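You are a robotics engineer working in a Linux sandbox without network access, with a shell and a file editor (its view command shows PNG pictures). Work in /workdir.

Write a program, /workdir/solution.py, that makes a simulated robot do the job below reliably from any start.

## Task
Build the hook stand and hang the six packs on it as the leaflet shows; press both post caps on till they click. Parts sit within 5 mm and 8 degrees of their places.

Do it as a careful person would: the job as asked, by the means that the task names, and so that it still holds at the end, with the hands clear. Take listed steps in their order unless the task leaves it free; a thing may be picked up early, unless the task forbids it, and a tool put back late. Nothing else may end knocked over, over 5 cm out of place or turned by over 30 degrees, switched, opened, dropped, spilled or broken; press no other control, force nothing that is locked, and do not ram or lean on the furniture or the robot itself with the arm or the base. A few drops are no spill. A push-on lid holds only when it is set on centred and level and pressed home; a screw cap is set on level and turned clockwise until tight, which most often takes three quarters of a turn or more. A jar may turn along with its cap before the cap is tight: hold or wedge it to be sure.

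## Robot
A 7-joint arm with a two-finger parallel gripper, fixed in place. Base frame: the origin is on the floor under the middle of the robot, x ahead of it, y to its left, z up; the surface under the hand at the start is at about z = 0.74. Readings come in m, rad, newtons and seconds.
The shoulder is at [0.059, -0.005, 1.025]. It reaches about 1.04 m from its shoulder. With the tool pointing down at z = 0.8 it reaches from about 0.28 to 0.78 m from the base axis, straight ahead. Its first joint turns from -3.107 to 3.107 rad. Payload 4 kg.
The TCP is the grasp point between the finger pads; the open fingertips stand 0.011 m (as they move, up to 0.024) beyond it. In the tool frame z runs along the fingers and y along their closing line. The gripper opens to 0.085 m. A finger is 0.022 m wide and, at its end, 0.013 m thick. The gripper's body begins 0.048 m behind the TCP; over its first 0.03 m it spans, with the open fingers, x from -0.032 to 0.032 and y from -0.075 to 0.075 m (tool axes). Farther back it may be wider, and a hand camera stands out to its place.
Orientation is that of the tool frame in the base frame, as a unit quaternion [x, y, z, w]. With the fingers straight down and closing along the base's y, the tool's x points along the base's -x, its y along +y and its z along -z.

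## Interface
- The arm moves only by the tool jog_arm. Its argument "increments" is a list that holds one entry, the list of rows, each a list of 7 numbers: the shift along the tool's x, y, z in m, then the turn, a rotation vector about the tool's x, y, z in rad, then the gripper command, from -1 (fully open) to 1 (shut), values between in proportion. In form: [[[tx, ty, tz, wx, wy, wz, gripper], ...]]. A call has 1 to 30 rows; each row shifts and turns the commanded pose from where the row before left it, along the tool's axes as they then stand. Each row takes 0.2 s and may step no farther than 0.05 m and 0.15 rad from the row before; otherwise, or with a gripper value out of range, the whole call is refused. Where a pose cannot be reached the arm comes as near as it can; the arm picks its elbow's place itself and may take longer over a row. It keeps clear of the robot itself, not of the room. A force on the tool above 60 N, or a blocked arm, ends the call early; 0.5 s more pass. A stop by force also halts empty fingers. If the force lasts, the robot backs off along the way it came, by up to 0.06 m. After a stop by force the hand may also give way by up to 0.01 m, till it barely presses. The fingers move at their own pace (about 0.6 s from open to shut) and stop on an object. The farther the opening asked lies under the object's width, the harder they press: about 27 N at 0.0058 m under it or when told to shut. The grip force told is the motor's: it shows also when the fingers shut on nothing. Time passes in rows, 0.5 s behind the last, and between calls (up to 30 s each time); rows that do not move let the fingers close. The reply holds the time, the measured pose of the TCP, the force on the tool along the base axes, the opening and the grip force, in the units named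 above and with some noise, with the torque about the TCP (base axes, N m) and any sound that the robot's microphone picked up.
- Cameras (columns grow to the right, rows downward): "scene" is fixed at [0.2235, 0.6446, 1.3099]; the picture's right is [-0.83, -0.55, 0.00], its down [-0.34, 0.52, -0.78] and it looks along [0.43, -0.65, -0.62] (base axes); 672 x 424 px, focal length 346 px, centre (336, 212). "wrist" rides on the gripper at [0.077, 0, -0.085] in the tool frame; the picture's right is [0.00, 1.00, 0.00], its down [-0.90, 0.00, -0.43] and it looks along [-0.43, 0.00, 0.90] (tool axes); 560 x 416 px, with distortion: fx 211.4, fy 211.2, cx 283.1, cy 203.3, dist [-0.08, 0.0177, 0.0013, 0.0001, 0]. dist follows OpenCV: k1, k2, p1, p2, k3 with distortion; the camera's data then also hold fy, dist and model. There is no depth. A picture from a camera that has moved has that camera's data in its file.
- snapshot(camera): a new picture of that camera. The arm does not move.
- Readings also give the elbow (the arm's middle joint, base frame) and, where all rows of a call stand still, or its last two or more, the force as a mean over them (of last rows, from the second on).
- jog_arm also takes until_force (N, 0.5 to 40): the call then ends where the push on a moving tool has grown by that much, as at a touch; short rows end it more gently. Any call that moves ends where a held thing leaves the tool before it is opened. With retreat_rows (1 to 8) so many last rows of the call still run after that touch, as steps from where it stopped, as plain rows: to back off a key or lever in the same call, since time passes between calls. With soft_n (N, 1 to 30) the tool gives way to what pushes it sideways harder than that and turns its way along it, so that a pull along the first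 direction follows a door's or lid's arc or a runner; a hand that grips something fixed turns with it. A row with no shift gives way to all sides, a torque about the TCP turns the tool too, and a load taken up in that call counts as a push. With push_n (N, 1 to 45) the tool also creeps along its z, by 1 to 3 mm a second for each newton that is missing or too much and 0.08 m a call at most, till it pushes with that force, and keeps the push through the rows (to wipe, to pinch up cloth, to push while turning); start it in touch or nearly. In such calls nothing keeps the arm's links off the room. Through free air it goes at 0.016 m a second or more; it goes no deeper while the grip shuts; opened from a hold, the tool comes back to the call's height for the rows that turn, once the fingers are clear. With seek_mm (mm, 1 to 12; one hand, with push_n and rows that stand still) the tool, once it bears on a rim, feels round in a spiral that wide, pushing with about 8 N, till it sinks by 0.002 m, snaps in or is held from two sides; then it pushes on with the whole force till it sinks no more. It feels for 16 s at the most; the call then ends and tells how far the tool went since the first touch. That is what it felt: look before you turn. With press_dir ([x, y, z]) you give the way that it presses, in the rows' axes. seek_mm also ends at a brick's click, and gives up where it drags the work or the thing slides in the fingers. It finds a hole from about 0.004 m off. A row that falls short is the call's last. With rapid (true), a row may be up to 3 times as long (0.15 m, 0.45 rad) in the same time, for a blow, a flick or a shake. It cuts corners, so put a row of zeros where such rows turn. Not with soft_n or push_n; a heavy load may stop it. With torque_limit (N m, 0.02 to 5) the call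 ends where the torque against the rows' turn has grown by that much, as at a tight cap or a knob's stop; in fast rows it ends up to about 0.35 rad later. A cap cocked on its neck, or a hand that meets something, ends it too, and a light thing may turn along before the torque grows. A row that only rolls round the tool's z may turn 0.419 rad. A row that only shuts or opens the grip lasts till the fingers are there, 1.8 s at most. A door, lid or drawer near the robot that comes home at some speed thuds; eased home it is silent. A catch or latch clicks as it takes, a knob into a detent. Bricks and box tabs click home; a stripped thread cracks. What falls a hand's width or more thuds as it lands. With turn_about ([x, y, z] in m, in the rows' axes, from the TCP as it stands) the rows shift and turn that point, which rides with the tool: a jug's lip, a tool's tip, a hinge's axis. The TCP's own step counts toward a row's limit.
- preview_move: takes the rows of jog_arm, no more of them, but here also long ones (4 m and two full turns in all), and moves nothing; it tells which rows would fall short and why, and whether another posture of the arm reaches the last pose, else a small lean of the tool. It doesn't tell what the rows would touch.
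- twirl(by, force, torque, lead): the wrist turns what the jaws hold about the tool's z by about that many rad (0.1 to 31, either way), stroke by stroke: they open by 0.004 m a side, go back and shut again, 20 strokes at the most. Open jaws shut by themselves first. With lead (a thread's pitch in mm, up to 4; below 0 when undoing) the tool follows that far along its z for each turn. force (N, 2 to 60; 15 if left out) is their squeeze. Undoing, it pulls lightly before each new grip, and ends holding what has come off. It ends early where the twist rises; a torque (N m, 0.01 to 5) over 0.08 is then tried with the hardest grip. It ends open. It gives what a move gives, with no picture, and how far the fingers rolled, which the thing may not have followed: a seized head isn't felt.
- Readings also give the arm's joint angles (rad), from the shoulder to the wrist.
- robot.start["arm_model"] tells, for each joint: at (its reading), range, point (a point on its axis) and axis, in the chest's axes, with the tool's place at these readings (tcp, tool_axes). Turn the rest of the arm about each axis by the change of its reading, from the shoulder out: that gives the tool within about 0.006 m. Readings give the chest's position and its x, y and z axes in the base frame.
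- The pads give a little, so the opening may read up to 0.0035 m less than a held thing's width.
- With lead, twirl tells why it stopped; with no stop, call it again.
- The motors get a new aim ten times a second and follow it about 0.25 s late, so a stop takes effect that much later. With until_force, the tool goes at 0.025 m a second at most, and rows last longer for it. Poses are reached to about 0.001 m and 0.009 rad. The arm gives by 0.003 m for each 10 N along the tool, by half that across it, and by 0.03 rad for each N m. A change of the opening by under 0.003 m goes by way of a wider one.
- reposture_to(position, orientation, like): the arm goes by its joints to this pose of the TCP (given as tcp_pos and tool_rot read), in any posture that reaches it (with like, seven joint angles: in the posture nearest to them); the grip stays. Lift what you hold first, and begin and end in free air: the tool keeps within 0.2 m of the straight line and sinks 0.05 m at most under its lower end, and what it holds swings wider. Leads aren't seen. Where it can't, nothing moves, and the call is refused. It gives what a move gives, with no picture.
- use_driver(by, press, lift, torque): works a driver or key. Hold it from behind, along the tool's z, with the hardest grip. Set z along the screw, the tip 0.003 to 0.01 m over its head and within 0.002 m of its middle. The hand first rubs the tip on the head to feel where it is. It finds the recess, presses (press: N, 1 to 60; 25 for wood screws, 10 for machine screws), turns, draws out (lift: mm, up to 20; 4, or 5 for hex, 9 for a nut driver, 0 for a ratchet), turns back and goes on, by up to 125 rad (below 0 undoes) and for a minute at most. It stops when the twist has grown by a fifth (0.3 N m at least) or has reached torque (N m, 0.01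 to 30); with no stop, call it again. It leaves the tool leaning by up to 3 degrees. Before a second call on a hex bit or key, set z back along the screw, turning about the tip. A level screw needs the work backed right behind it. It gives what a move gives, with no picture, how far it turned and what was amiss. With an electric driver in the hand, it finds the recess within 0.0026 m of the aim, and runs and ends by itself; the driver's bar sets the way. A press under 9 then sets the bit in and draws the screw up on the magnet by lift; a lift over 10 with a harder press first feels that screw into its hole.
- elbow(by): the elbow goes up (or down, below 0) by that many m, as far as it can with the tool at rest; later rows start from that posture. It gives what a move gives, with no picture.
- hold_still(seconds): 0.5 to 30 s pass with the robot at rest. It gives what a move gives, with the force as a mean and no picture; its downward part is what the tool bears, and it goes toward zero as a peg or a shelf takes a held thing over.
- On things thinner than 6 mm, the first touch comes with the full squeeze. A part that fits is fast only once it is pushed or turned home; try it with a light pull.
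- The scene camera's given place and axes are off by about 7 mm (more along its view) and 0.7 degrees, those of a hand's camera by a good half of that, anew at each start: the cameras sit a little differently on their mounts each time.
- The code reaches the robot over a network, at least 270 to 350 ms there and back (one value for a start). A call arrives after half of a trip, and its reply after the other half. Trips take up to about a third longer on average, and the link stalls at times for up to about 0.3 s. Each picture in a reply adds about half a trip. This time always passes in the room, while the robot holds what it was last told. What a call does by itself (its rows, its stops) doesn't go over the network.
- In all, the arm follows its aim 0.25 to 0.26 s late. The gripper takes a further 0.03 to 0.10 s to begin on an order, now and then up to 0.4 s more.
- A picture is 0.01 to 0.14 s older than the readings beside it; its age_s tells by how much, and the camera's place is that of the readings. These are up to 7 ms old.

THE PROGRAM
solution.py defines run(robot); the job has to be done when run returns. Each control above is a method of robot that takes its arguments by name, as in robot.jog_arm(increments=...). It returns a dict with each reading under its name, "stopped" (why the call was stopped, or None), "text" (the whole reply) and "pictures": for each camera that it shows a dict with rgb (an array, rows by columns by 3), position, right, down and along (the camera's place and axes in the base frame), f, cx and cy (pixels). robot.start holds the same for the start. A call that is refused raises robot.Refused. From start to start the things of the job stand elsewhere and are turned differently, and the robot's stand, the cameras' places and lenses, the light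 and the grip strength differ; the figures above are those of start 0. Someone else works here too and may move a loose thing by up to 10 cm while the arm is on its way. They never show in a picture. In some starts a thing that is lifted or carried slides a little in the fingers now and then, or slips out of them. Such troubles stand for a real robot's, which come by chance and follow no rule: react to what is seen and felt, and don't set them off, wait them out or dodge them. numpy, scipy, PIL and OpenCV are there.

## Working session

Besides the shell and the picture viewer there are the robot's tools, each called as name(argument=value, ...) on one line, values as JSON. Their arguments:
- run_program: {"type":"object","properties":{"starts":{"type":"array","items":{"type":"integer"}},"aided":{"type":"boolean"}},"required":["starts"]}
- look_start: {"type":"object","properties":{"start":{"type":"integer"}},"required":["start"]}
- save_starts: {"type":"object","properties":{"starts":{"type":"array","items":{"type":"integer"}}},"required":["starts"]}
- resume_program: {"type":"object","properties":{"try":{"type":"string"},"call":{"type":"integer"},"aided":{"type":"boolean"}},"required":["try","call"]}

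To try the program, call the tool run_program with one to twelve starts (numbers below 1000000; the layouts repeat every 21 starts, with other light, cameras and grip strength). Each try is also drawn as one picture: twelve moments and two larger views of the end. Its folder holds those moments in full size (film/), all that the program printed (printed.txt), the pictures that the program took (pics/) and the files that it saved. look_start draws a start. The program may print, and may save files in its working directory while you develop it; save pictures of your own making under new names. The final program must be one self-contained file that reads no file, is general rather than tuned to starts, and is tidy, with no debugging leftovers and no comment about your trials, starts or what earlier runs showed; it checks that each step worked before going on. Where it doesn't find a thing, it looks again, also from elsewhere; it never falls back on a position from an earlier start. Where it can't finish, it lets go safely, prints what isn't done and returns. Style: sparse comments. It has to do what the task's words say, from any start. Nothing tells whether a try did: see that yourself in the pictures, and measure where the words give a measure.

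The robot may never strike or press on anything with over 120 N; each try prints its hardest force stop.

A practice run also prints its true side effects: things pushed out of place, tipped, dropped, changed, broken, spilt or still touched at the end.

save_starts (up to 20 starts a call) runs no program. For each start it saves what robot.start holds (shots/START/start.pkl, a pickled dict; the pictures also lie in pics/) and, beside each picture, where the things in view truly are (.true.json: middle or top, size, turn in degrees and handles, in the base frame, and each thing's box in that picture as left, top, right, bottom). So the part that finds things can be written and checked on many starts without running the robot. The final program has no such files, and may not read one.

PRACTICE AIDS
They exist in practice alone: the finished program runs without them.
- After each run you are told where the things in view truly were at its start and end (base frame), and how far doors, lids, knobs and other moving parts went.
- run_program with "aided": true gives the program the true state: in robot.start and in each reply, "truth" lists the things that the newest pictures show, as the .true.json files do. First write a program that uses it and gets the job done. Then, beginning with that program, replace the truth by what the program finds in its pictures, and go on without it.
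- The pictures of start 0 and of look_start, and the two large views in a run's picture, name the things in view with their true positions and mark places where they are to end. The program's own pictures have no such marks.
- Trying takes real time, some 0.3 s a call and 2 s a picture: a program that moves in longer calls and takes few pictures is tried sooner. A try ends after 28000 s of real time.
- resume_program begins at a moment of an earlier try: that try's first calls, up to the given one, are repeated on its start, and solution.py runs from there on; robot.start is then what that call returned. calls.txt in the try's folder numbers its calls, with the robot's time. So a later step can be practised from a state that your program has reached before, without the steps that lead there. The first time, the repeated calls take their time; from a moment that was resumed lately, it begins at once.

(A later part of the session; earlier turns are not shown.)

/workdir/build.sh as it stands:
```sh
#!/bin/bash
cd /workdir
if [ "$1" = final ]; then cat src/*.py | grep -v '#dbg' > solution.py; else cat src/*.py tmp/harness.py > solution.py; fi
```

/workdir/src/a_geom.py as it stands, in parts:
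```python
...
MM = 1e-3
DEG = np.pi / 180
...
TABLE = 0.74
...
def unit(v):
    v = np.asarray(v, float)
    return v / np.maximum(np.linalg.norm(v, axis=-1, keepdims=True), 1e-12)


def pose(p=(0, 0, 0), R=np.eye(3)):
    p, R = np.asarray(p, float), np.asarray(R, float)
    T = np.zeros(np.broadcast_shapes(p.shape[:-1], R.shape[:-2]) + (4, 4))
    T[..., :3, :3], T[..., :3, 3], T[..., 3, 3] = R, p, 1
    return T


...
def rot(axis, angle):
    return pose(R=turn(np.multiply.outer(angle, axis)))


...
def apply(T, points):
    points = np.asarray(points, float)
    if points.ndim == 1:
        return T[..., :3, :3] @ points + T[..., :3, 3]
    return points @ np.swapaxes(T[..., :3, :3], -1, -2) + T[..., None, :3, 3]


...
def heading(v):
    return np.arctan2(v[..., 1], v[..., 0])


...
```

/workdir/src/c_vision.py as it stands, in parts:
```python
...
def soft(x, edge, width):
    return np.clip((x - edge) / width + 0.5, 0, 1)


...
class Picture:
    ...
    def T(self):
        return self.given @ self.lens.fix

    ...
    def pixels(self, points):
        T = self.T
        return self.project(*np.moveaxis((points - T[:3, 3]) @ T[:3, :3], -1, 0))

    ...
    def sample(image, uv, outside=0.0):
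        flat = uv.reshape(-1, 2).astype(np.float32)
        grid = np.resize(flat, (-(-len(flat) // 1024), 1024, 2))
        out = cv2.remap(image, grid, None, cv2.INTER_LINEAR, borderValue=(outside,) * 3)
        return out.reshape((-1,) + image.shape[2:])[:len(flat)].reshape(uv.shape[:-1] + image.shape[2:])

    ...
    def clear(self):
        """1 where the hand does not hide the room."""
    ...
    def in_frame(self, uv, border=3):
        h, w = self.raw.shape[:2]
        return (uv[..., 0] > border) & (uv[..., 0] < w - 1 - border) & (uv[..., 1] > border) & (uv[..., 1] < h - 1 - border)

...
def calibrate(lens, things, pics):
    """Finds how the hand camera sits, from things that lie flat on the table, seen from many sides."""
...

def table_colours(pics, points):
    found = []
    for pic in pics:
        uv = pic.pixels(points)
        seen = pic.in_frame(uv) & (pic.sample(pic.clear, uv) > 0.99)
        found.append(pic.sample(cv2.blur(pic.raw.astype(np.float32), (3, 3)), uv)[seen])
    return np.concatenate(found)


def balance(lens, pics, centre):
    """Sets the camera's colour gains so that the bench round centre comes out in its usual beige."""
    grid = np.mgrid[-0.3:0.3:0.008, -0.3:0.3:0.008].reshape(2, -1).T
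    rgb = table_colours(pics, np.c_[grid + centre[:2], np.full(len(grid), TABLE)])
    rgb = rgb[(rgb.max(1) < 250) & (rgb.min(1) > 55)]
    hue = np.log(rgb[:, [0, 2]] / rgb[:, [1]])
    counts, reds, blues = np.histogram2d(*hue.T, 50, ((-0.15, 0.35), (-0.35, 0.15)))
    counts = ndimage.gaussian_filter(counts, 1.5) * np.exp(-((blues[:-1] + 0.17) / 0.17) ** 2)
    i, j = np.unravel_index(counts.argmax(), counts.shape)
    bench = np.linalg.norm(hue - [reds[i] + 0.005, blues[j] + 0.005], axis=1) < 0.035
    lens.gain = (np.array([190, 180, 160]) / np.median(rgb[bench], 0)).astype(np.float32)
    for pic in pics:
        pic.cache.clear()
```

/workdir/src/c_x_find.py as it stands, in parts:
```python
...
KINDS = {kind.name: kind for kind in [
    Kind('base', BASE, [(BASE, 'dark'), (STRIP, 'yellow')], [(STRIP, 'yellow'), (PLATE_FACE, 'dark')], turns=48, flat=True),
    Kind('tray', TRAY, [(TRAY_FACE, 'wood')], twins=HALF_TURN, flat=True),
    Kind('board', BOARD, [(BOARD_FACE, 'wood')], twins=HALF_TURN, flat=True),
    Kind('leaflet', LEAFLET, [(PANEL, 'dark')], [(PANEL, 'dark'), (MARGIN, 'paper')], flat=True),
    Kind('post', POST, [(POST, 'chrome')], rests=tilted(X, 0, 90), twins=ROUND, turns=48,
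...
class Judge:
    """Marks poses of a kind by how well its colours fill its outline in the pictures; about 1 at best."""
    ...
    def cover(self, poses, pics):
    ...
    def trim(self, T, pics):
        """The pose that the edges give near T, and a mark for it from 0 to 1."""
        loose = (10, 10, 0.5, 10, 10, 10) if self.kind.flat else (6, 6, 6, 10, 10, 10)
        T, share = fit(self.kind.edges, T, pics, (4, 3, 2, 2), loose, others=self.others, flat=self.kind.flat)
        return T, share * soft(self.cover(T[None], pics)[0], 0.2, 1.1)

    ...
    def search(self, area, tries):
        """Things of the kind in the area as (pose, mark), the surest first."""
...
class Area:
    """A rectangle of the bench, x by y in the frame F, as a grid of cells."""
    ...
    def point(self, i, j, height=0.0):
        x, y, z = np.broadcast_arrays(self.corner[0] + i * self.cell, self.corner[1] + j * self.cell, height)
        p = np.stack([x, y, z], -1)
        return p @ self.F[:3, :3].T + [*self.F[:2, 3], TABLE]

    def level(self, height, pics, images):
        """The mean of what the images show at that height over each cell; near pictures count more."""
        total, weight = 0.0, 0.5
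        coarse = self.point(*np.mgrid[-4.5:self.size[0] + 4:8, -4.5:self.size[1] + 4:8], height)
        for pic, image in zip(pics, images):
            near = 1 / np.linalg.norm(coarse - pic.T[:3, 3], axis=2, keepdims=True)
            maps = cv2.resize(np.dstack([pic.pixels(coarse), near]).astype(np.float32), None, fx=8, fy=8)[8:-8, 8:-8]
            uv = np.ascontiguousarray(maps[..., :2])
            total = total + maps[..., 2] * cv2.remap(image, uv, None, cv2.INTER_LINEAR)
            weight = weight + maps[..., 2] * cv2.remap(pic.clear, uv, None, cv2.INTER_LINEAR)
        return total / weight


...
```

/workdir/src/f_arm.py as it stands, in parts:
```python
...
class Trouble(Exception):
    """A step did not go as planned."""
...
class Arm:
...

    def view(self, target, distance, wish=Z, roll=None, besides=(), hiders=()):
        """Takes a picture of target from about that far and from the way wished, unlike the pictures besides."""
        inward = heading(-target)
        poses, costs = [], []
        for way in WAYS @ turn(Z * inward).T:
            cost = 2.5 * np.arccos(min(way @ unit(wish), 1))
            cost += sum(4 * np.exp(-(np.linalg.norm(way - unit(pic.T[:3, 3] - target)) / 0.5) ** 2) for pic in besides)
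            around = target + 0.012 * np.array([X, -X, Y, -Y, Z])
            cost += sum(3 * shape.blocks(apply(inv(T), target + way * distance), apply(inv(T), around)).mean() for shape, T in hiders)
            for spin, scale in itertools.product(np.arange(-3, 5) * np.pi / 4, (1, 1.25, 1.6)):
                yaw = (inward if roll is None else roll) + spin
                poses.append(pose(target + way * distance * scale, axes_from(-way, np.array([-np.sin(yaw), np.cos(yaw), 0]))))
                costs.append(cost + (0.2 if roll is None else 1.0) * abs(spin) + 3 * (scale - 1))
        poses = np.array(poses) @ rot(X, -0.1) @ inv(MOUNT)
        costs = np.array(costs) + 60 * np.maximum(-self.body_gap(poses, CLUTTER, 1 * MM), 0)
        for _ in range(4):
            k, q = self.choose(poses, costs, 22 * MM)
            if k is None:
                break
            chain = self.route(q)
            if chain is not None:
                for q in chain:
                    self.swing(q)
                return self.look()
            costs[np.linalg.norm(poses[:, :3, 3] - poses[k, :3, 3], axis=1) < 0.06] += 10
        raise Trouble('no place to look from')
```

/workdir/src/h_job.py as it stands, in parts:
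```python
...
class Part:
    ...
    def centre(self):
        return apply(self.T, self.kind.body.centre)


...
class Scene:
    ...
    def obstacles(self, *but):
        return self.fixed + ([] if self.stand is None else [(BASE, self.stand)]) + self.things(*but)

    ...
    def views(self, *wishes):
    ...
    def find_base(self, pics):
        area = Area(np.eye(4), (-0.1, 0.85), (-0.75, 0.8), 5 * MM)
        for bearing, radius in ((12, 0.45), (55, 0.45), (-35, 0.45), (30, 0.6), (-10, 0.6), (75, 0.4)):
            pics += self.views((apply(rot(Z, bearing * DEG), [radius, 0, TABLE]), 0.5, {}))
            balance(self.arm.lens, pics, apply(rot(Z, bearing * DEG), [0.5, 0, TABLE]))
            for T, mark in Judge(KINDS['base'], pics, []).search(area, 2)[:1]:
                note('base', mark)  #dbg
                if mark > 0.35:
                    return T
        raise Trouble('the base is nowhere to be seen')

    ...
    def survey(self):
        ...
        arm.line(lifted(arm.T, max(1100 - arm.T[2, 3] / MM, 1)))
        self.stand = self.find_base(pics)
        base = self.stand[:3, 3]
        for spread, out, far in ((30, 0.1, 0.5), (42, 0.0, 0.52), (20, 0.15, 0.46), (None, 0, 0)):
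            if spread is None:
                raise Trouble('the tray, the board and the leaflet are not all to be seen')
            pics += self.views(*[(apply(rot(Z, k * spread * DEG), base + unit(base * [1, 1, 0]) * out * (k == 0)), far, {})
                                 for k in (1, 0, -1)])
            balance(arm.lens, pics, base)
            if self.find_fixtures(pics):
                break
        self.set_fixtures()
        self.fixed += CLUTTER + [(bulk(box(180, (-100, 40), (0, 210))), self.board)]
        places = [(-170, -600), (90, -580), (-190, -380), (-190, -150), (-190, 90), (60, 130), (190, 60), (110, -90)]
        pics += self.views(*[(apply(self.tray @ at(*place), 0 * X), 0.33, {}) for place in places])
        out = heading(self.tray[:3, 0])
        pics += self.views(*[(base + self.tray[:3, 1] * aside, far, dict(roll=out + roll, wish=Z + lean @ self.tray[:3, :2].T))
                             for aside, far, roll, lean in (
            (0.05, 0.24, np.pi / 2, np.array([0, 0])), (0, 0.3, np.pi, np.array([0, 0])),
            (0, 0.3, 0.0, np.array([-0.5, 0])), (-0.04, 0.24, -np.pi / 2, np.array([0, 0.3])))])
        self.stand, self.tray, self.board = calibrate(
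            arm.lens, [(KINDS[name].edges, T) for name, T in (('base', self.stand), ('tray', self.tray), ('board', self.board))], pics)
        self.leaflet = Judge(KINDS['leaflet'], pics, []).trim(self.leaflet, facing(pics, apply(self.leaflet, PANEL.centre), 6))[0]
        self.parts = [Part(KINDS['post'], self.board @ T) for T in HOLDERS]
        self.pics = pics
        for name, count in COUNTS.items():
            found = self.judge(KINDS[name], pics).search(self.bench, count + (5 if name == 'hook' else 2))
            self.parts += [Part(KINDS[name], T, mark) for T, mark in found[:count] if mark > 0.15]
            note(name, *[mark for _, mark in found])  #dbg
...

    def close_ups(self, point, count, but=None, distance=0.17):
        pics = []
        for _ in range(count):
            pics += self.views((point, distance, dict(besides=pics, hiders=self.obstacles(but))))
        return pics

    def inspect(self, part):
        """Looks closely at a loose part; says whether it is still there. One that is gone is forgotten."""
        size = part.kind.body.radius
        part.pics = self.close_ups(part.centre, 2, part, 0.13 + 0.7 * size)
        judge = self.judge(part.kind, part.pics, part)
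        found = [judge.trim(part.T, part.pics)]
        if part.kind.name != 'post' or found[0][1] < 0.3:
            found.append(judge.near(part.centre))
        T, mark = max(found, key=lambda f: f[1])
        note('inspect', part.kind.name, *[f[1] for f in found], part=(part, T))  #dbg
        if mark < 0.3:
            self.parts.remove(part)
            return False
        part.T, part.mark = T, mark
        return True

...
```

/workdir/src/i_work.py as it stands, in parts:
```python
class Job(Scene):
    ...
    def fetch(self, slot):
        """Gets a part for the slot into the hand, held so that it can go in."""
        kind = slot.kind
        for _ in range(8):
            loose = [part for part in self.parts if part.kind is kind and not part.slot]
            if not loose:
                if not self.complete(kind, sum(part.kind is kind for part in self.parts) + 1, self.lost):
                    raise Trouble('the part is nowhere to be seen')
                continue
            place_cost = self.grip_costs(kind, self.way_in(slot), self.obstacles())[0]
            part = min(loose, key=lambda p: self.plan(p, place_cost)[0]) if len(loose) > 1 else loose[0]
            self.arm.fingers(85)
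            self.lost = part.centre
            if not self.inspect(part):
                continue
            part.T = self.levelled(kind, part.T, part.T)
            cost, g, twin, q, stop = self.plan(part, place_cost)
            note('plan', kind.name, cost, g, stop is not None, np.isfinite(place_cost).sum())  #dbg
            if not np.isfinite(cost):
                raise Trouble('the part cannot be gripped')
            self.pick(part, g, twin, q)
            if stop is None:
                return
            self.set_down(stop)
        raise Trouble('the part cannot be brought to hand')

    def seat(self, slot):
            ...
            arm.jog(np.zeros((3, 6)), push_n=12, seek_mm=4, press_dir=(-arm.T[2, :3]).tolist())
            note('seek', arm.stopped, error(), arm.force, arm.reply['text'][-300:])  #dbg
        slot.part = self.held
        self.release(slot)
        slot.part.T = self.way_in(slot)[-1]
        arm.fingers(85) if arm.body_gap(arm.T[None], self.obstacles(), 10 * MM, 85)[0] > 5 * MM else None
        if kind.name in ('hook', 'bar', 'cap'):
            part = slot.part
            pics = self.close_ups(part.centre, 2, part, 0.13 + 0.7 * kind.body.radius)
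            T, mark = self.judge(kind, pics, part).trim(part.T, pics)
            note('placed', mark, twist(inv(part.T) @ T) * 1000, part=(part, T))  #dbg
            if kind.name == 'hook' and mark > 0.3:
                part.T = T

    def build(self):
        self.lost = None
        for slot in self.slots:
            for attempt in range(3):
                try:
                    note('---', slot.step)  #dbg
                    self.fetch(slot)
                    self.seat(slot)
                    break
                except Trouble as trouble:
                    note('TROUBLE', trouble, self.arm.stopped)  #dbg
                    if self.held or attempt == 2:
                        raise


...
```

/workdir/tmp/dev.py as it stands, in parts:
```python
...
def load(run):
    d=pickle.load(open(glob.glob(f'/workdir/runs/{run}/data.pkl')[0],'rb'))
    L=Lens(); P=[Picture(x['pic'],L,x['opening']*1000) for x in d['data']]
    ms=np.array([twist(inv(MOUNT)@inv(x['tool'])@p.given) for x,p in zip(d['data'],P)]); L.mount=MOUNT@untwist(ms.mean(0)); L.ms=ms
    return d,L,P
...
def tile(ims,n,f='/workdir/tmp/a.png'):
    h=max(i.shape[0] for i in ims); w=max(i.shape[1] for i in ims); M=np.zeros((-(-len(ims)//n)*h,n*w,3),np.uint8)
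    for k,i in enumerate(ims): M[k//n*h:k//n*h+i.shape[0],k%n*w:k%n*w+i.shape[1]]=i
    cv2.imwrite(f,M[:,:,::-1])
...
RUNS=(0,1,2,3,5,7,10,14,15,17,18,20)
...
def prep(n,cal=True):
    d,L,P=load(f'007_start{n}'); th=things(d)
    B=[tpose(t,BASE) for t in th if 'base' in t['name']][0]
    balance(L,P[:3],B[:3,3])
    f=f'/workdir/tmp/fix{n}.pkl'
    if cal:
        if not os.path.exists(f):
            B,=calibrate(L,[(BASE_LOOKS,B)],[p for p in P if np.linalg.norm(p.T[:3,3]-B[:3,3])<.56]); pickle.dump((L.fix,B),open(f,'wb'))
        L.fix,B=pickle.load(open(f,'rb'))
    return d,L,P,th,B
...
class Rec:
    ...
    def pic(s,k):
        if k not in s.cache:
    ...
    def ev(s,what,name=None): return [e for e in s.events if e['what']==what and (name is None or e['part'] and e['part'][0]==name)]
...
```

View /workdir/tmp/a.png

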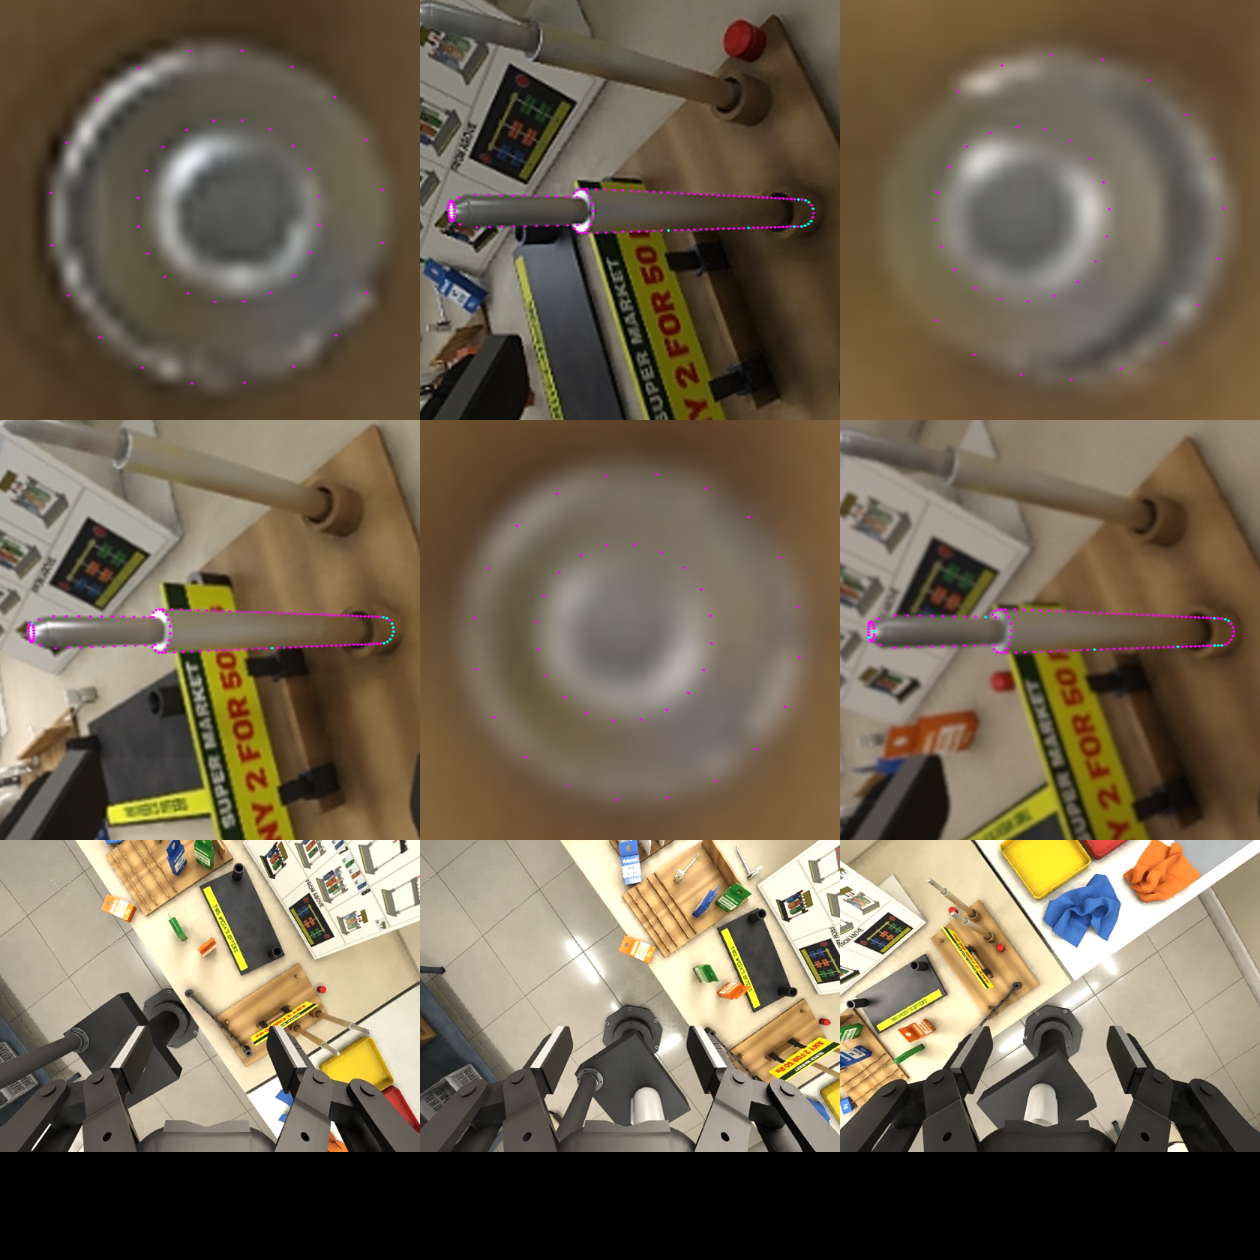

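```bash
cd /workdir && export OMP_NUM_THREADS=1 OPENBLAS_NUM_THREADS=1 && python3 - <<'EOF'
def sub(p,a,b):
    s=open(p).read(); assert s.count(a)==1,(p,a,s.count(a)); open(p,'w').write(s.replace(a,b))
open('tmp/ed.py','w').write('''def sub(p,a,b):
    p='/workdir/src/'+p+'.py' if '/' not in p else p
    s=open(p).read(); assert s.count(a)==1,(p,a,s.count(a)); open(p,'w').write(s.replace(a,b))
''')
sub('src/c_vision.py',"""    grid = np.mgrid[-0.3:0.3:0.008, -0.3:0.3:0.008].reshape(2, -1).T
    rgb = table_colours(pics, np.c_[grid + centre[:2], np.full(len(grid), TABLE)])
""","""    grid = np.mgrid[-0.3:0.3:0.008, -0.3:0.3:0.008].reshape(2, -1).T + centre[:2]
    grid = grid[np.hypot(*grid.T) > np.hypot(*centre[:2]) - 0.14]
    rgb = table_colours(pics, np.c_[grid, np.full(len(grid), TABLE)])
""")
sub('src/c_vision.py',"""((-0.15, 0.35), (-0.35, 0.15)))""","""((-0.15, 0.35), (-0.35, 0.15)), weights=rgb[:, 1] ** 2)""")
sub('src/h_job.py',"[0.5, 0, TABLE]))","[0.6, 0, TABLE]))")
sub('src/c_x_find.py',"""        return T, share * soft(self.cover(T[None], pics)[0], 0.2, 1.1)""",
"""        mirrors_bench = self.kind.name == 'post' and T[2, 2] > 0.9
        return T, share * (0.7 if mirrors_bench else soft(self.cover(T[None], pics)[0], 0.2, 1.1))""")
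sub('src/h_job.py',"""    def close_ups(self, point, count, but=None, distance=0.17):
        pics = []
        for _ in range(count):
            pics += self.views((point, distance, dict(besides=pics, hiders=self.obstacles(but))))
""","""    def close_ups(self, point, count, but=None, distance=0.17, slant=0.0):
        pics = []
        for _ in range(count):
            pics += self.views((point, distance, dict(slant=slant, besides=pics, hiders=self.obstacles(but))))
""")
sub('src/h_job.py',"0.13 + 0.7 * size)","0.13 + 0.7 * size, 0.5)")
sub('src/f_arm.py',"def view(self, target, distance, wish=Z, roll=None,","def view(self, target, distance, wish=Z, slant=0.0, roll=None,")
sub('src/f_arm.py',"cost = 2.5 * np.arccos(min(way @ unit(wish), 1))","cost = 2.5 * abs(np.arccos(min(way @ unit(wish), 1)) - slant)")
sub('src/i_work.py',"""                    if self.held or attempt == 2:""","""                    if self.held or attempt == 1:""")
sub('src/i_work.py',"""            if not loose:
""","""            if not loose:
                raise Trouble('lost')  #dbg
""")
sub('src/i_work.py',"pics = self.close_ups(part.centre, 2, part, 0.13 + 0.7 * kind.body.radius)","pics = self.close_ups(part.centre, 2, part, 0.13 + 0.7 * kind.body.radius, 0.7)")
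EOF
cat > tmp/t8.py <<'EOF'
exec(open('tmp/dev.py').read())
for n in (21,1,10,15):
    R=Rec(f'009_start{n}'); P=[R.pic(k) for k in R.snaps[:4]]; g=R.L.gain
    for k,b in ((1,12),(2,55)): balance(R.L,P[:k],apply(rot(Z,b*DEG),[.6,0,TABLE])); print(n,g,R.L.gain)
for n in RUNS:
    d,L,P,th,B=prep(n); g=L.gain; balance(L,P[:1],apply(rot(Z,12*DEG),[.6,0,TABLE])); print(n,g,L.gain)
EOF
python3 tmp/t8.py; ./build.sh
```

```text
21 [1.413 1.413 1.424] [1.34  1.297 1.25 ]
21 [1.413 1.413 1.424] [1.678 1.634 1.577]
1 [1.115 1.127 1.165] [0.993 0.987 0.984]
1 [1.115 1.127 1.165] [1.41  1.406 1.377]
10 [1.251 1.317 1.371] [1.347 1.42  1.482]
10 [1.251 1.317 1.371] [1.631 1.663 1.618]
15 [1.611 1.603 1.617] [1.324 1.357 1.487]
15 [1.611 1.603 1.617] [1.667 1.653 1.667]
0 [1.456 1.435 1.505] [1.505 1.481 1.545]
1 [1.03  1.028 1.032] [1.065 1.063 1.063]
2 [1.448 1.473 1.585] [1.482 1.581 1.803]
3 [1.113 1.101 1.161] [0.948 0.933 0.973]
5 [1.486 1.6   1.819] [1.165 1.165 1.15 ]
7 [1.247 1.199 1.184] [1.208 1.2   1.246]
10 [1.247 1.312 1.372] [1.273 1.342 1.404]
14 [1.152 1.089 1.055] [1.192 1.126 1.067]
15 [1.311 1.344 1.472] [1.347 1.372 1.524]
17 [1.055 1.023 1.001] [1.026 1.004 0.999]
18 [1.299 1.341 1.442] [nan nan nan]
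20 [1.193 1.189 1.161] [1.315 1.322 1.317]
numpy/_core/fromnumeric.py:3860: RuntimeWarning: Mean of empty slice.
  return _methods._mean(a, axis=axis, dtype=dtype,
numpy/_core/_methods.py:136: RuntimeWarning: invalid value encountered in divide
  ret = um.true_divide(
```

```bash
cd /workdir && export OMP_NUM_THREADS=1 OPENBLAS_NUM_THREADS=1 && cat > tmp/t8.py <<'EOF'
exec(open('tmp/dev.py').read())
ims=[]
for n in (21,1,10):
    R=Rec(f'009_start{n}'); e=R.ev('survey')[0]; P=[R.pic(k) for k in R.snaps[:26]]
    g=np.mgrid[-.2:-.165:.005,-.7:.2:.005].reshape(2,-1).T; pts=apply(e['tray'],np.c_[g,0*g[:,0]])
    print(n,[int(np.percentile(c[:,1],60)) if len(c:=table_colours([p],pts))>50 else -1 for p in P])
    g=np.mgrid[.17:.3:.005,-.05:.2:.005].reshape(2,-1).T; pts=apply(e['tray'],np.c_[g,0*g[:,0]])
    print(n,[int(np.percentile(c[:,1],60)) if len(c:=table_colours([p],pts))>50 else -1 for p in P])
    ims+=[cv2.resize(p.raw,(320,238)) for p in P[:8]]
tile(ims,4)
EOF
python3 tmp/t8.py
```

```text
21 [143, 152, 136, 137, 129, 155, 147, 164, 130, -1, 164, 128, 132, 128, 148, 144, -1, -1, -1, 97, 133, 102, 106, -1, -1, 129]
21 [143, 141, 133, 139, 140, -1, 142, 156, 123, 130, 146, -1, 136, 140, -1, -1, 130, -1, 126, -1, 128, -1, 122, -1, 118, -1]
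1 [177, 178, 173, 176, 171, 176, 178, 179, 183, -1, 201, 159, 164, 125, 174, 157, -1, -1, -1, -1, 156, 173, 174, 172, 166, -1]
1 [219, 215, 221, 210, -1, 191, -1, 205, 225, 206, 214, -1, 207, 201, -1, -1, 213, -1, -1, -1, 196, 211, -1, -1, -1, -1]
10 [142, 146, 156, 160, 147, 151, 134, 150, 151, 153, 152, 138, 141, -1, -1, 139, 167, 151, 155, 152, -1, -1, -1, -1, 151, 139]
10 [128, 142, 149, 153, 149, 143, 129, -1, 141, -1, 134, 148, 143, 130, 149, -1, 160, 84, -1, -1, 145, -1, 147, -1, -1, -1]
```

View /workdir/tmp/a.png

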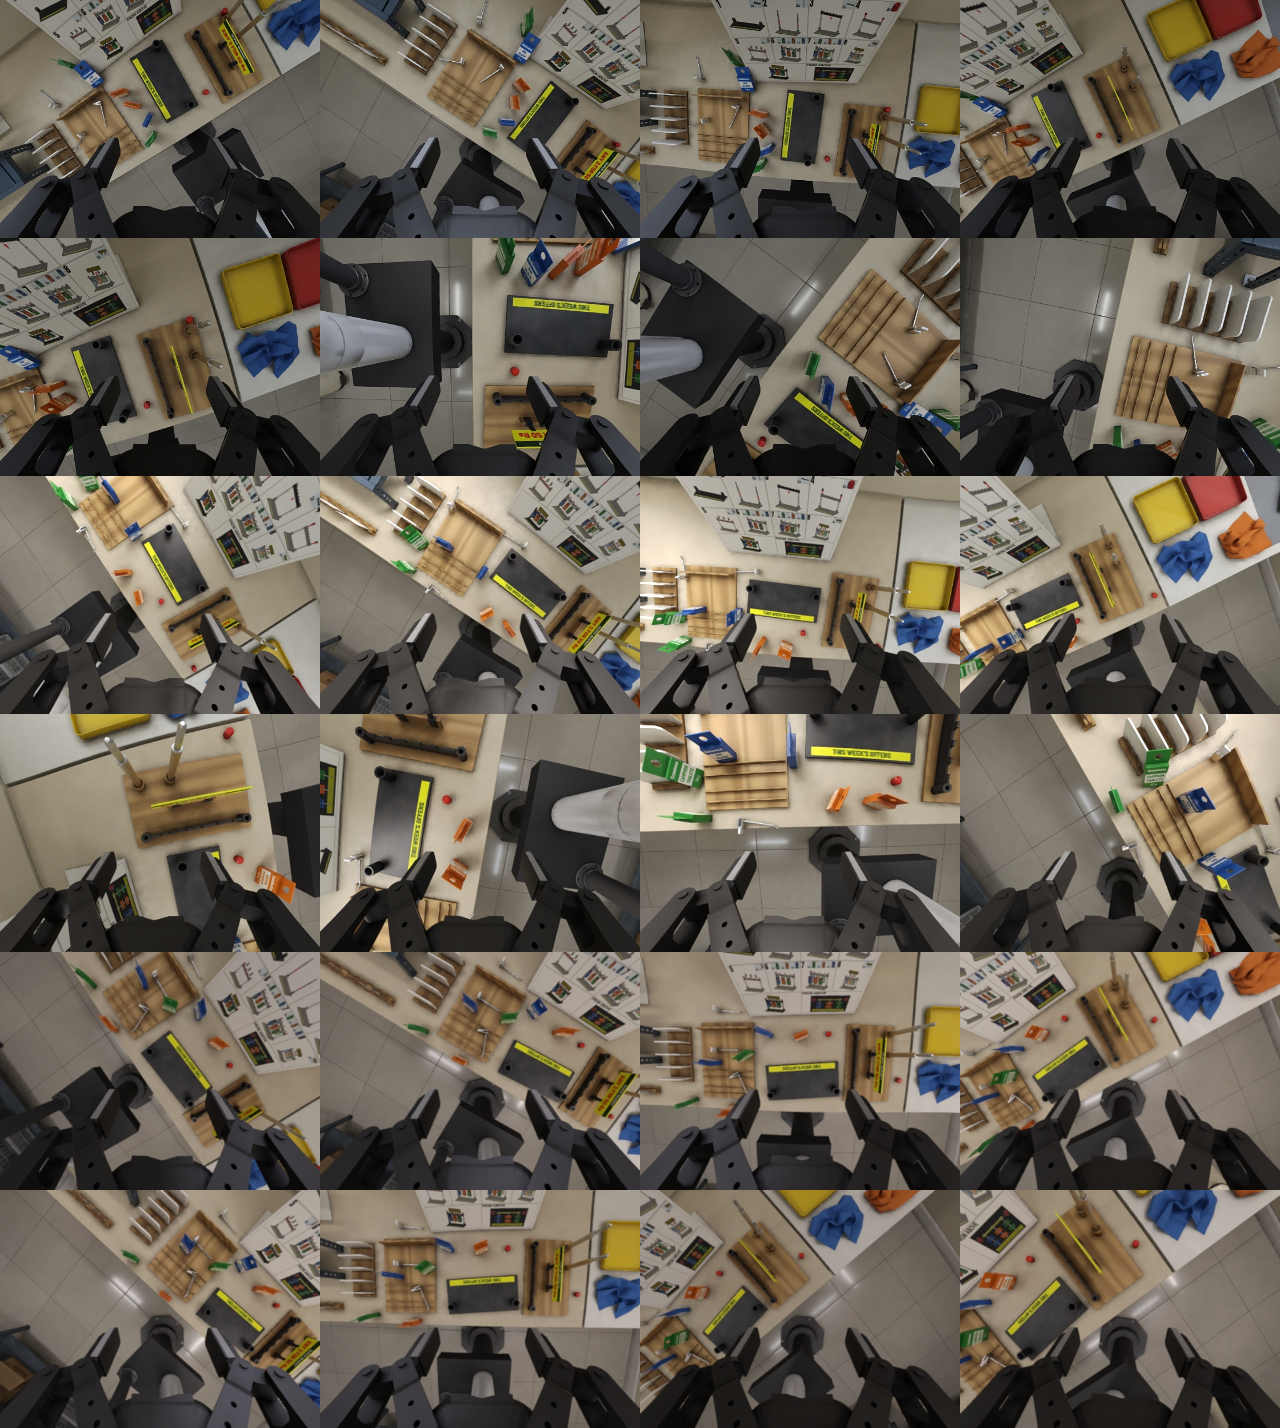

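```bash
cd /workdir && export OMP_NUM_THREADS=1 OPENBLAS_NUM_THREADS=1 && python3 - <<'EOF'
exec(open('tmp/ed.py').read())
s=open('src/c_vision.py').read()
i=s.index('\n\ndef table_colours')
s=s[:i]+'''
def balance(lens, pics, points, floor=0.0):
    """Sets the camera's colour gains so that the bench at the points comes out in its usual beige.

    floor is the share of the points that may show the darker floor instead.
    """
    rgb = []
    for pic in pics:
        uv = pic.pixels(points)
        seen = pic.in_frame(uv) & (pic.sample(pic.clear, uv) > 0.99)
        rgb.append(pic.sample(cv2.blur(pic.raw.astype(np.float32), (3, 3)), uv)[seen])
    rgb = np.concatenate(rgb) + 1
    hue = np.log(rgb[:, [0, 2]] / rgb[:, [1]])
    plain = (np.abs(hue - [0.1, -0.1]) < 0.25).all(1) & (rgb.max(1) < 250) & (rgb.min(1) > 55)
    if plain.sum() < 50:
        return
    plain &= rgb[:, 1] >= np.quantile(rgb[plain, 1], floor)
    rgb, hue = rgb[plain], hue[plain]
    counts, reds, blues = np.histogram2d(*hue.T, 50, ((-0.15, 0.35), (-0.35, 0.15)))
    counts = ndimage.gaussian_filter(counts, 1.5) * np.exp(-((blues[:-1] + 0.17) / 0.17) ** 2)
    i, j = np.unravel_index(counts.argmax(), counts.shape)
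    bench = np.linalg.norm(hue - [reds[i] + 0.005, blues[j] + 0.005], axis=1) < 0.035
    lens.gain = (np.array([190, 180, 160]) / np.median(rgb[bench], 0)).astype(np.float32)
    for pic in pics:
        pic.cache.clear()
'''
open('src/c_vision.py','w').write(s)
sub('c_x_find',"""    def level(self, height""","""    def points(self, every):
        return self.point(*np.mgrid[:self.size[0]:every, :self.size[1]:every].reshape(2, -1))

    def level(self, height""")
sub('h_job',"balance(self.arm.lens, pics, apply(rot(Z, bearing * DEG), [0.6, 0, TABLE]))","balance(self.arm.lens, pics, area.points(2), 0.6)")
sub('h_job',"balance(arm.lens, pics, base)\n","balance(arm.lens, pics, Area(pose(base) @ rot(Z, heading(base)), (-0.12, 0.15), (-0.35, 0.35)).points(3))\n")
sub('h_job',"""        self.stand, self.tray, self.board = calibrate(""","""        balance(arm.lens, pics, Area(self.tray, (-0.2, 0.18), (-0.76, -0.12)).points(3))
        self.stand, self.tray, self.board = calibrate(""")
sub('/workdir/tmp/dev.py',"balance(L,P[:3],B[:3,3])","balance(L,P[:3],Area(pose(B[:3,3])@rot(Z,heading(B[:3,3])),(-.12,.15),(-.35,.35)).points(3))")
EOF
cat > tmp/t8.py <<'EOF'
exec(open('tmp/dev.py').read())
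A=Area(np.eye(4), (-0.1, 0.85), (-0.75, 0.8), 5 * MM)
def tst(n,L,P,g):
    o=[]
    for k in (1,2,3): balance(L,P[:k],A.points(2),.6); o.append((L.gain/g).round(2))
    balance(L,P[:1],A.points(2),.6)
    print(n,g,*o,[round(m,2) for T,m in Judge(KINDS['base'],P[:1],[]).search(A,2)])
for n in (21,1,10,15):
    R=Rec(f'009_start{n}'); P=[R.pic(k) for k in R.snaps[:4]]; tst(n,R.L,P,R.L.gain)
for n in RUNS:
    d,L,P,th,B=prep(n); tst(n,L,P,L.gain)
EOF
python3 tmp/t8.py; ./build.sh
```

```text
21 [1.413 1.413 1.424] [0.93 0.92 0.91] [0.92 0.91 0.9 ] [0.93 0.92 0.92] [np.float64(0.96)]
1 [1.115 1.127 1.165] [0.89 0.89 0.86] [0.87 0.87 0.84] [0.83 0.83 0.8 ] [np.float64(0.51)]
10 [1.251 1.317 1.371] [1.02 1.01 1.02] [0.99 0.99 0.98] [0.95 0.94 0.94] [np.float64(0.85)]
15 [1.611 1.603 1.617] [0.77 0.79 0.84] [0.75 0.77 0.82] [0.75 0.77 0.82] [0.0]
0 [1.424 1.402 1.468] [0.99 0.98 1.  ] [0.93 0.92 0.91] [0.93 0.92 0.91] [np.float64(0.06)]
1 [1.151 1.162 1.2  ] [0.88 0.84 0.76] [0.84 0.83 0.8 ] [0.81 0.8  0.77] [np.float64(0.05)]
2 [1.432 1.456 1.561] [0.88 0.83 0.74] [0.92 0.92 0.91] [0.93 0.92 0.92] [np.float64(0.07)]
3 [1.111 1.099 1.155] [0.96 0.93 0.86] [0.98 0.95 0.88] [0.93 0.92 0.91] [np.float64(0.05)]
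5 [1.537 1.657 1.872] [0.96 0.92 0.85] [0.96 0.92 0.85] [0.89 0.84 0.75] [0.0, 0.0]
7 [1.412 1.439 1.571] [0.82 0.77 0.69] [0.86 0.81 0.73] [0.88 0.83 0.75] [np.float64(0.86)]
10 [1.207 1.263 1.307] [1.02 1.02 1.04] [1.01 1.   1.01] [0.99 0.99 0.99] [np.float64(0.05)]
14 [1.116 1.061 1.039] [1.1  1.08 1.05] [0.97 0.96 0.96] [0.98 0.98 0.97] [np.float64(0.07)]
15 [1.301 1.333 1.462] [0.99 0.99 1.  ] [0.92 0.91 0.89] [0.91 0.9  0.88] [np.float64(0.19)]
17 [1.053 1.023 1.006] [1.12 1.09 1.03] [1.13 1.1  1.03] [0.98 0.98 0.98] []
18 [1.293 1.335 1.433] [0.94 0.88 0.79] [0.92 0.87 0.78] [0.92 0.87 0.78] [np.float64(0.15)]
20 [1.204 1.2   1.174] [0.9  0.86 0.79] [0.89 0.89 0.88] [0.9  0.9  0.89] [np.float64(0.09)]
```

```bash
cd /workdir && export OMP_NUM_THREADS=1 OPENBLAS_NUM_THREADS=1 && python3 - <<'EOF'
exec(open('tmp/ed.py').read())
sub('h_job',".search(area, 2)[:1]",".search(area, 7)[:1]")
sub('/workdir/tmp/dev.py',"balance(L,P[:3],Area(pose(B[:3,3])@rot(Z,heading(B[:3,3])),(-.12,.15),(-.35,.35)).points(3))","balance(L,P,Area(dict(pickle.load(open(f'/workdir/tmp/found{n}.pkl','rb')))['tray'],(-0.2, 0.18), (-0.76, -0.12)).points(3))")
EOF
sed -i 's/search(A,2)/search(A,7)[:2]/' tmp/t8.py; python3 tmp/t8.py | sed 's/np.float64//g'; ./build.sh
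```

```text
21 [1.413 1.413 1.424] [0.93 0.92 0.91] [0.92 0.91 0.9 ] [0.93 0.92 0.92] [(0.96), (0.01)]
1 [1.115 1.127 1.165] [0.89 0.89 0.86] [0.87 0.87 0.84] [0.83 0.83 0.8 ] [(0.51), 0.0]
10 [1.251 1.317 1.371] [1.02 1.01 1.02] [0.99 0.99 0.98] [0.95 0.94 0.94] [(0.85), 0.0]
15 [1.611 1.603 1.617] [0.77 0.79 0.84] [0.75 0.77 0.82] [0.75 0.77 0.82] [(0.86), (0.01)]
0 [1.449 1.424 1.48 ] [0.97 0.97 0.99] [0.92 0.91 0.91] [0.92 0.91 0.91] [(0.18), (0.07)]
1 [1.083 1.092 1.114] [0.94 0.89 0.82] [0.89 0.88 0.86] [0.86 0.86 0.83] [(0.06), 0.0]
2 [1.437 1.459 1.561] [0.87 0.83 0.74] [0.92 0.91 0.91] [0.93 0.92 0.92] [(0.07), 0.0]
3 [1.064 1.048 1.101] [1.   0.98 0.9 ] [1.02 1.   0.93] [0.97 0.97 0.96] [(0.09), 0.0]
5 [1.44  1.548 1.754] [1.03 0.99 0.91] [1.03 0.99 0.91] [0.95 0.9  0.8 ] [(0.03), 0.0]
7 [1.383 1.4   1.518] [0.84 0.8  0.72] [0.88 0.84 0.76] [0.9  0.86 0.78] [(0.86), (0.01)]
10 [1.223 1.283 1.336] [1.01 1.01 1.01] [0.99 0.99 0.98] [0.98 0.97 0.97] [(0.07), 0.0]
14 [1.078 1.029 1.011] [1.13 1.12 1.08] [1.   1.   0.99] [1.02 1.01 1.  ] [(0.07), 0.0]
15 [1.242 1.27  1.378] [1.04 1.04 1.06] [0.97 0.96 0.95] [0.96 0.95 0.94] [(0.24), (0.03)]
17 [1.056 1.027 1.012] [1.12 1.09 1.02] [1.12 1.09 1.03] [0.98 0.98 0.97] [(0.1), 0.0]
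18 [1.33  1.361 1.45 ] [0.91 0.86 0.78] [0.9  0.85 0.77] [0.89 0.85 0.77] [(0.15), (0.06)]
20 [1.132 1.124 1.085] [0.96 0.92 0.85] [0.95 0.95 0.95] [0.96 0.96 0.96] [(0.09), 0.0]
```

run_program(starts=[21,1,10,15], aided=true)

```text
start 21: the program ran to its end; ended at 788 s after 374 calls; force stops 0; side effects: hook pack blue1 is still touched; picture: runs/010_start21/film.png
truly, at the start (base frame, m): hook stand base middle [0.509, 0.039, 0.763], turned 177.0 degrees; notched bar middle [0.465, -0.153, 0.763], turned -1.0 degrees; stand post middle [0.502, -0.286, 0.845], turned -91.0 degrees; stand post middle [0.582, -0.288, 0.845], turned -91.0 degrees; display hook middle [0.726, 0.488, 0.758], turned 107.0 degrees; rim block pack middle [0.685, 0.266, 0.78], turned 92.0 degrees; rim block pack middle [0.418, 0.171, 0.789], turned 119.0 degrees; display hook middle [0.495, 0.479, 0.765], turned -158.0 degrees; drain powder pack middle [0.559, 0.205, 0.789], turned 77.0 degrees; drain powder pack middle [0.496, 0.189, 0.789], turned -137.0 degrees; display hook middle [0.534, 0.321, 0.766], turned -112.0 degrees; camphor tablet pack middle [0.349, 0.203, 0.789], turned 110.0 degrees; camphor tablet pack middle [0.76, 0.315, 0.789], turned -140.0 degrees; header sign middle [0.463, -0.218, 0.801], turned -1.0 degrees; post cap middle [0.614, -0.306, 0.758], turned 6.0 degrees; post cap middle [0.385, -0.079, 0.75], turned 172.0 degrees
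truly, at the end (base frame, m): hook stand base middle [0.509, 0.039, 0.763], turned 177.0 degrees; notched bar middle [0.507, 0.0, 0.912], turned -2.0 degrees; stand post middle [0.379, 0.005, 0.845], turned -20.0 degrees; display hook middle [0.43, 0.051, 0.918], turned 178.0 degrees; rim block pack middle [0.685, 0.266, 0.78], turned 92.0 degrees; rim block pack middle [0.42, 0.171, 0.834], turned 119.0 degrees; display hook middle [0.589, 0.045, 0.918], turned 178.0 degrees; drain powder pack middle [0.559, 0.205, 0.789], turned 77.0 degrees; drain powder pack middle [0.496, 0.189, 0.789], turned -137.0 degrees; display hook middle [0.509, 0.048, 0.918], turned 178.0 degrees; camphor tablet pack middle [0.349, 0.203, 0.789], turned 110.0 degrees; camphor tablet pack middle [0.76, 0.315, 0.789], turned -140.0 degrees; header sign middle [0.463, -0.218, 0.801], turned -1.0 degrees; post cap middle [0.379, 0.005, 0.941], turned 50.0 degrees; pack board middle [0.485, 0.377, 0.764], turned -90.0 degrees; hook stand leaflet middle [0.792, 0.046, 0.873], turned -87.0 degrees
not done: no free way for the arm

start 1: the program ran to its end; ended at 176 s after 66 calls; force stops 0; side effects: none; picture: runs/010_start1/film.png
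truly, at the start (base frame, m): hook stand base middle [0.52, 0.111, 0.763], turned -93.0 degrees; notched bar middle [0.494, -0.103, 0.763], turned -3.0 degrees; stand post middle [0.526, -0.237, 0.845], turned -93.0 degrees; stand post middle [0.606, -0.242, 0.845], turned -93.0 degrees; display hook middle [0.271, 0.396, 0.746], turned -99.0 degrees; rim block pack middle [0.452, 0.296, 0.789], turned 180.0 degrees; rim block pack middle [0.461, 0.47, 0.797], turned 96.0 degrees; display hook middle [0.631, 0.268, 0.761], turned -176.0 degrees; drain powder pack middle [0.33, 0.086, 0.789], turned -111.0 degrees; drain powder pack middle [0.333, 0.195, 0.789], turned 154.0 degrees; display hook middle [0.635, 0.554, 0.761], turned 110.0 degrees; camphor tablet pack middle [0.419, 0.576, 0.789], turned -24.0 degrees; camphor tablet pack middle [0.306, 0.556, 0.789], turned 80.0 degrees; header sign middle [0.49, -0.168, 0.801], turned -3.0 degrees; post cap middle [0.39, 0.019, 0.75], turned 179.0 degrees; post cap middle [0.347, -0.32, 0.75], turned 168.0 degrees
truly, at the end (base frame, m): hook stand base middle [0.52, 0.111, 0.763], turned -93.0 degrees; notched bar middle [0.494, -0.103, 0.763], turned -3.0 degrees; stand post middle [0.526, -0.237, 0.845], turned -93.0 degrees; stand post middle [0.606, -0.242, 0.845], turned -93.0 degrees; rim block pack middle [0.452, 0.296, 0.789], turned 180.0 degrees; rim block pack middle [0.461, 0.47, 0.797], turned 96.0 degrees; display hook middle [0.631, 0.268, 0.761], turned -176.0 degrees; drain powder pack middle [0.33, 0.086, 0.789], turned -111.0 degrees; drain powder pack middle [0.333, 0.195, 0.789], turned 154.0 degrees; display hook middle [0.635, 0.554, 0.761], turned 110.0 degrees; camphor tablet pack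 middle [0.419, 0.576, 0.789], turned -24.0 degrees; camphor tablet pack middle [0.306, 0.556, 0.789], turned 80.0 degrees; header sign middle [0.49, -0.168, 0.801], turned -3.0 degrees; post cap middle [0.39, 0.019, 0.75], turned 179.0 degrees; post cap middle [0.347, -0.32, 0.75], turned 168.0 degrees; post board middle [0.49, -0.173, 0.757], turned -93.0 degrees
not done: lost

start 10: the program ran to its end; ended at 884 s after 397 calls; force stops 0; side effects: hook pack blue0 is still touched; picture: runs/010_start10/film.png
truly, at the start (base frame, m): hook stand base middle [0.457, 0.009, 0.763], turned 95.0 degrees; notched bar middle [0.535, -0.195, 0.763], turned 0.0 degrees; stand post middle [0.575, -0.327, 0.845], turned -90.0 degrees; stand post middle [0.655, -0.327, 0.845], turned -90.0 degrees; display hook middle [0.434, 0.268, 0.761], turned -68.0 degrees; rim block pack middle [0.531, 0.374, 0.797], turned -97.0 degrees; rim block pack middle [0.646, 0.158, 0.789], turned 70.0 degrees; display hook middle [0.58, 0.319, 0.766], turned -1.0 degrees; drain powder pack middle [0.637, 0.02, 0.789], turned 113.0 degrees; drain powder pack middle [0.337, 0.302, 0.789], turned 96.0 degrees; display hook middle [0.739, 0.313, 0.758], turned -5.0 degrees; camphor tablet pack middle [0.56, 0.23, 0.797], turned 126.0 degrees; camphor tablet pack middle [0.356, 0.502, 0.789], turned -72.0 degrees; header sign middle [0.535, -0.26, 0.801], turned 0.0 degrees; post cap middle [0.651, -0.09, 0.75], turned -172.0 degrees; post cap middle [0.47, -0.401, 0.75], turned -148.0 degrees
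truly, at the end (base frame, m): hook stand base middle [0.457, 0.009, 0.763], turned 95.0 degrees; notched bar middle [0.418, 0.005, 0.912], turned 95.0 degrees; stand post middle [0.428, -0.122, 0.845], turned -115.0 degrees; stand post middle [0.406, 0.133, 0.845], turned 37.0 degrees; display hook middle [0.459, 0.088, 0.918], turned 95.0 degrees; rim block pack middle [0.527, 0.371, 0.841], turned -97.0 degrees; rim block pack middle [0.646, 0.158, 0.789], turned 70.0 degrees; display hook middle [0.473, -0.071, 0.918], turned 95.0 degrees; drain powder pack middle [0.637, 0.02, 0.789], turned 113.0 degrees; drain powder pack middle [0.337, 0.302, 0.789], turned 96.0 degrees; display hook middle [0.466, 0.009, 0.918], turned 95.0 degrees; camphor tablet pack middle [0.555, 0.228, 0.797], turned 127.0 degrees; camphor tablet pack middle [0.356, 0.502, 0.789], turned -72.0 degrees; header sign middle [0.535, -0.26, 0.801], turned 0.0 degrees; post cap middle [0.429, -0.122, 0.941], turned 176.0 degrees; post cap middle [0.407, 0.133, 0.941], turned -17.0 degrees
not done: no free way for the arm

start 15: the program ran to its end; ended at 1006 s after 424 calls; force stops 0; side effects: none; picture: runs/010_start15/film.png
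truly, at the start (base frame, m): hook stand base middle [0.615, 0.187, 0.763], turned -98.0 degrees; notched bar middle [0.385, -0.034, 0.763], turned 101.0 degrees; stand post middle [0.575, -0.177, 0.845], turned -90.0 degrees; stand post middle [0.655, -0.177, 0.845], turned -90.0 degrees; display hook middle [0.749, 0.467, 0.758], turned 173.0 degrees; rim block pack middle [0.543, 0.424, 0.797], turned -157.0 degrees; rim block pack middle [0.439, 0.637, 0.779], turned -25.0 degrees; display hook middle [0.777, 0.567, 0.758], turned 55.0 degrees; drain powder pack middle [0.477, 0.171, 0.789], turned 6.0 degrees; drain powder pack middle [0.319, 0.431, 0.75], turned 31.0 degrees; display hook middle [0.582, 0.545, 0.766], turned 105.0 degrees; camphor tablet pack middle [0.613, 0.394, 0.797], turned -67.0 degrees; camphor tablet pack middle [0.437, 0.26, 0.789], turned -93.0 degrees; header sign middle [0.535, -0.11, 0.801], turned 0.0 degrees; post cap middle [0.715, -0.128, 0.75], turned 146.0 degrees; post cap middle [0.531, -0.184, 0.758], turned -92.0 degrees
truly, at the end (base frame, m): hook stand base middle [0.615, 0.187, 0.763], turned -98.0 degrees; notched bar middle [0.654, 0.182, 0.912], turned 82.0 degrees; stand post middle [0.637, 0.055, 0.845], turned -68.0 degrees; stand post middle [0.672, 0.309, 0.845], turned -9.0 degrees; display hook middle [0.617, 0.268, 0.918], turned -98.0 degrees; rim block pack middle [0.543, 0.424, 0.797], turned -158.0 degrees; rim block pack middle [0.439, 0.637, 0.779], turned -24.0 degrees; display hook middle [0.595, 0.109, 0.918], turned -98.0 degrees; drain powder pack middle [0.477, 0.171, 0.789], turned 6.0 degrees; drain powder pack middle [0.319, 0.431, 0.75], turned 31.0 degrees; display hook middle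 [0.606, 0.19, 0.918], turned -98.0 degrees; camphor tablet pack middle [0.613, 0.394, 0.797], turned -67.0 degrees; camphor tablet pack middle [0.437, 0.26, 0.789], turned -93.0 degrees; header sign middle [0.535, -0.11, 0.801], turned 0.0 degrees; post cap middle [0.671, 0.309, 0.941], turned -175.0 degrees; post cap middle [0.637, 0.055, 0.941], turned -53.0 degrees
not done: the fingers missed the part
```

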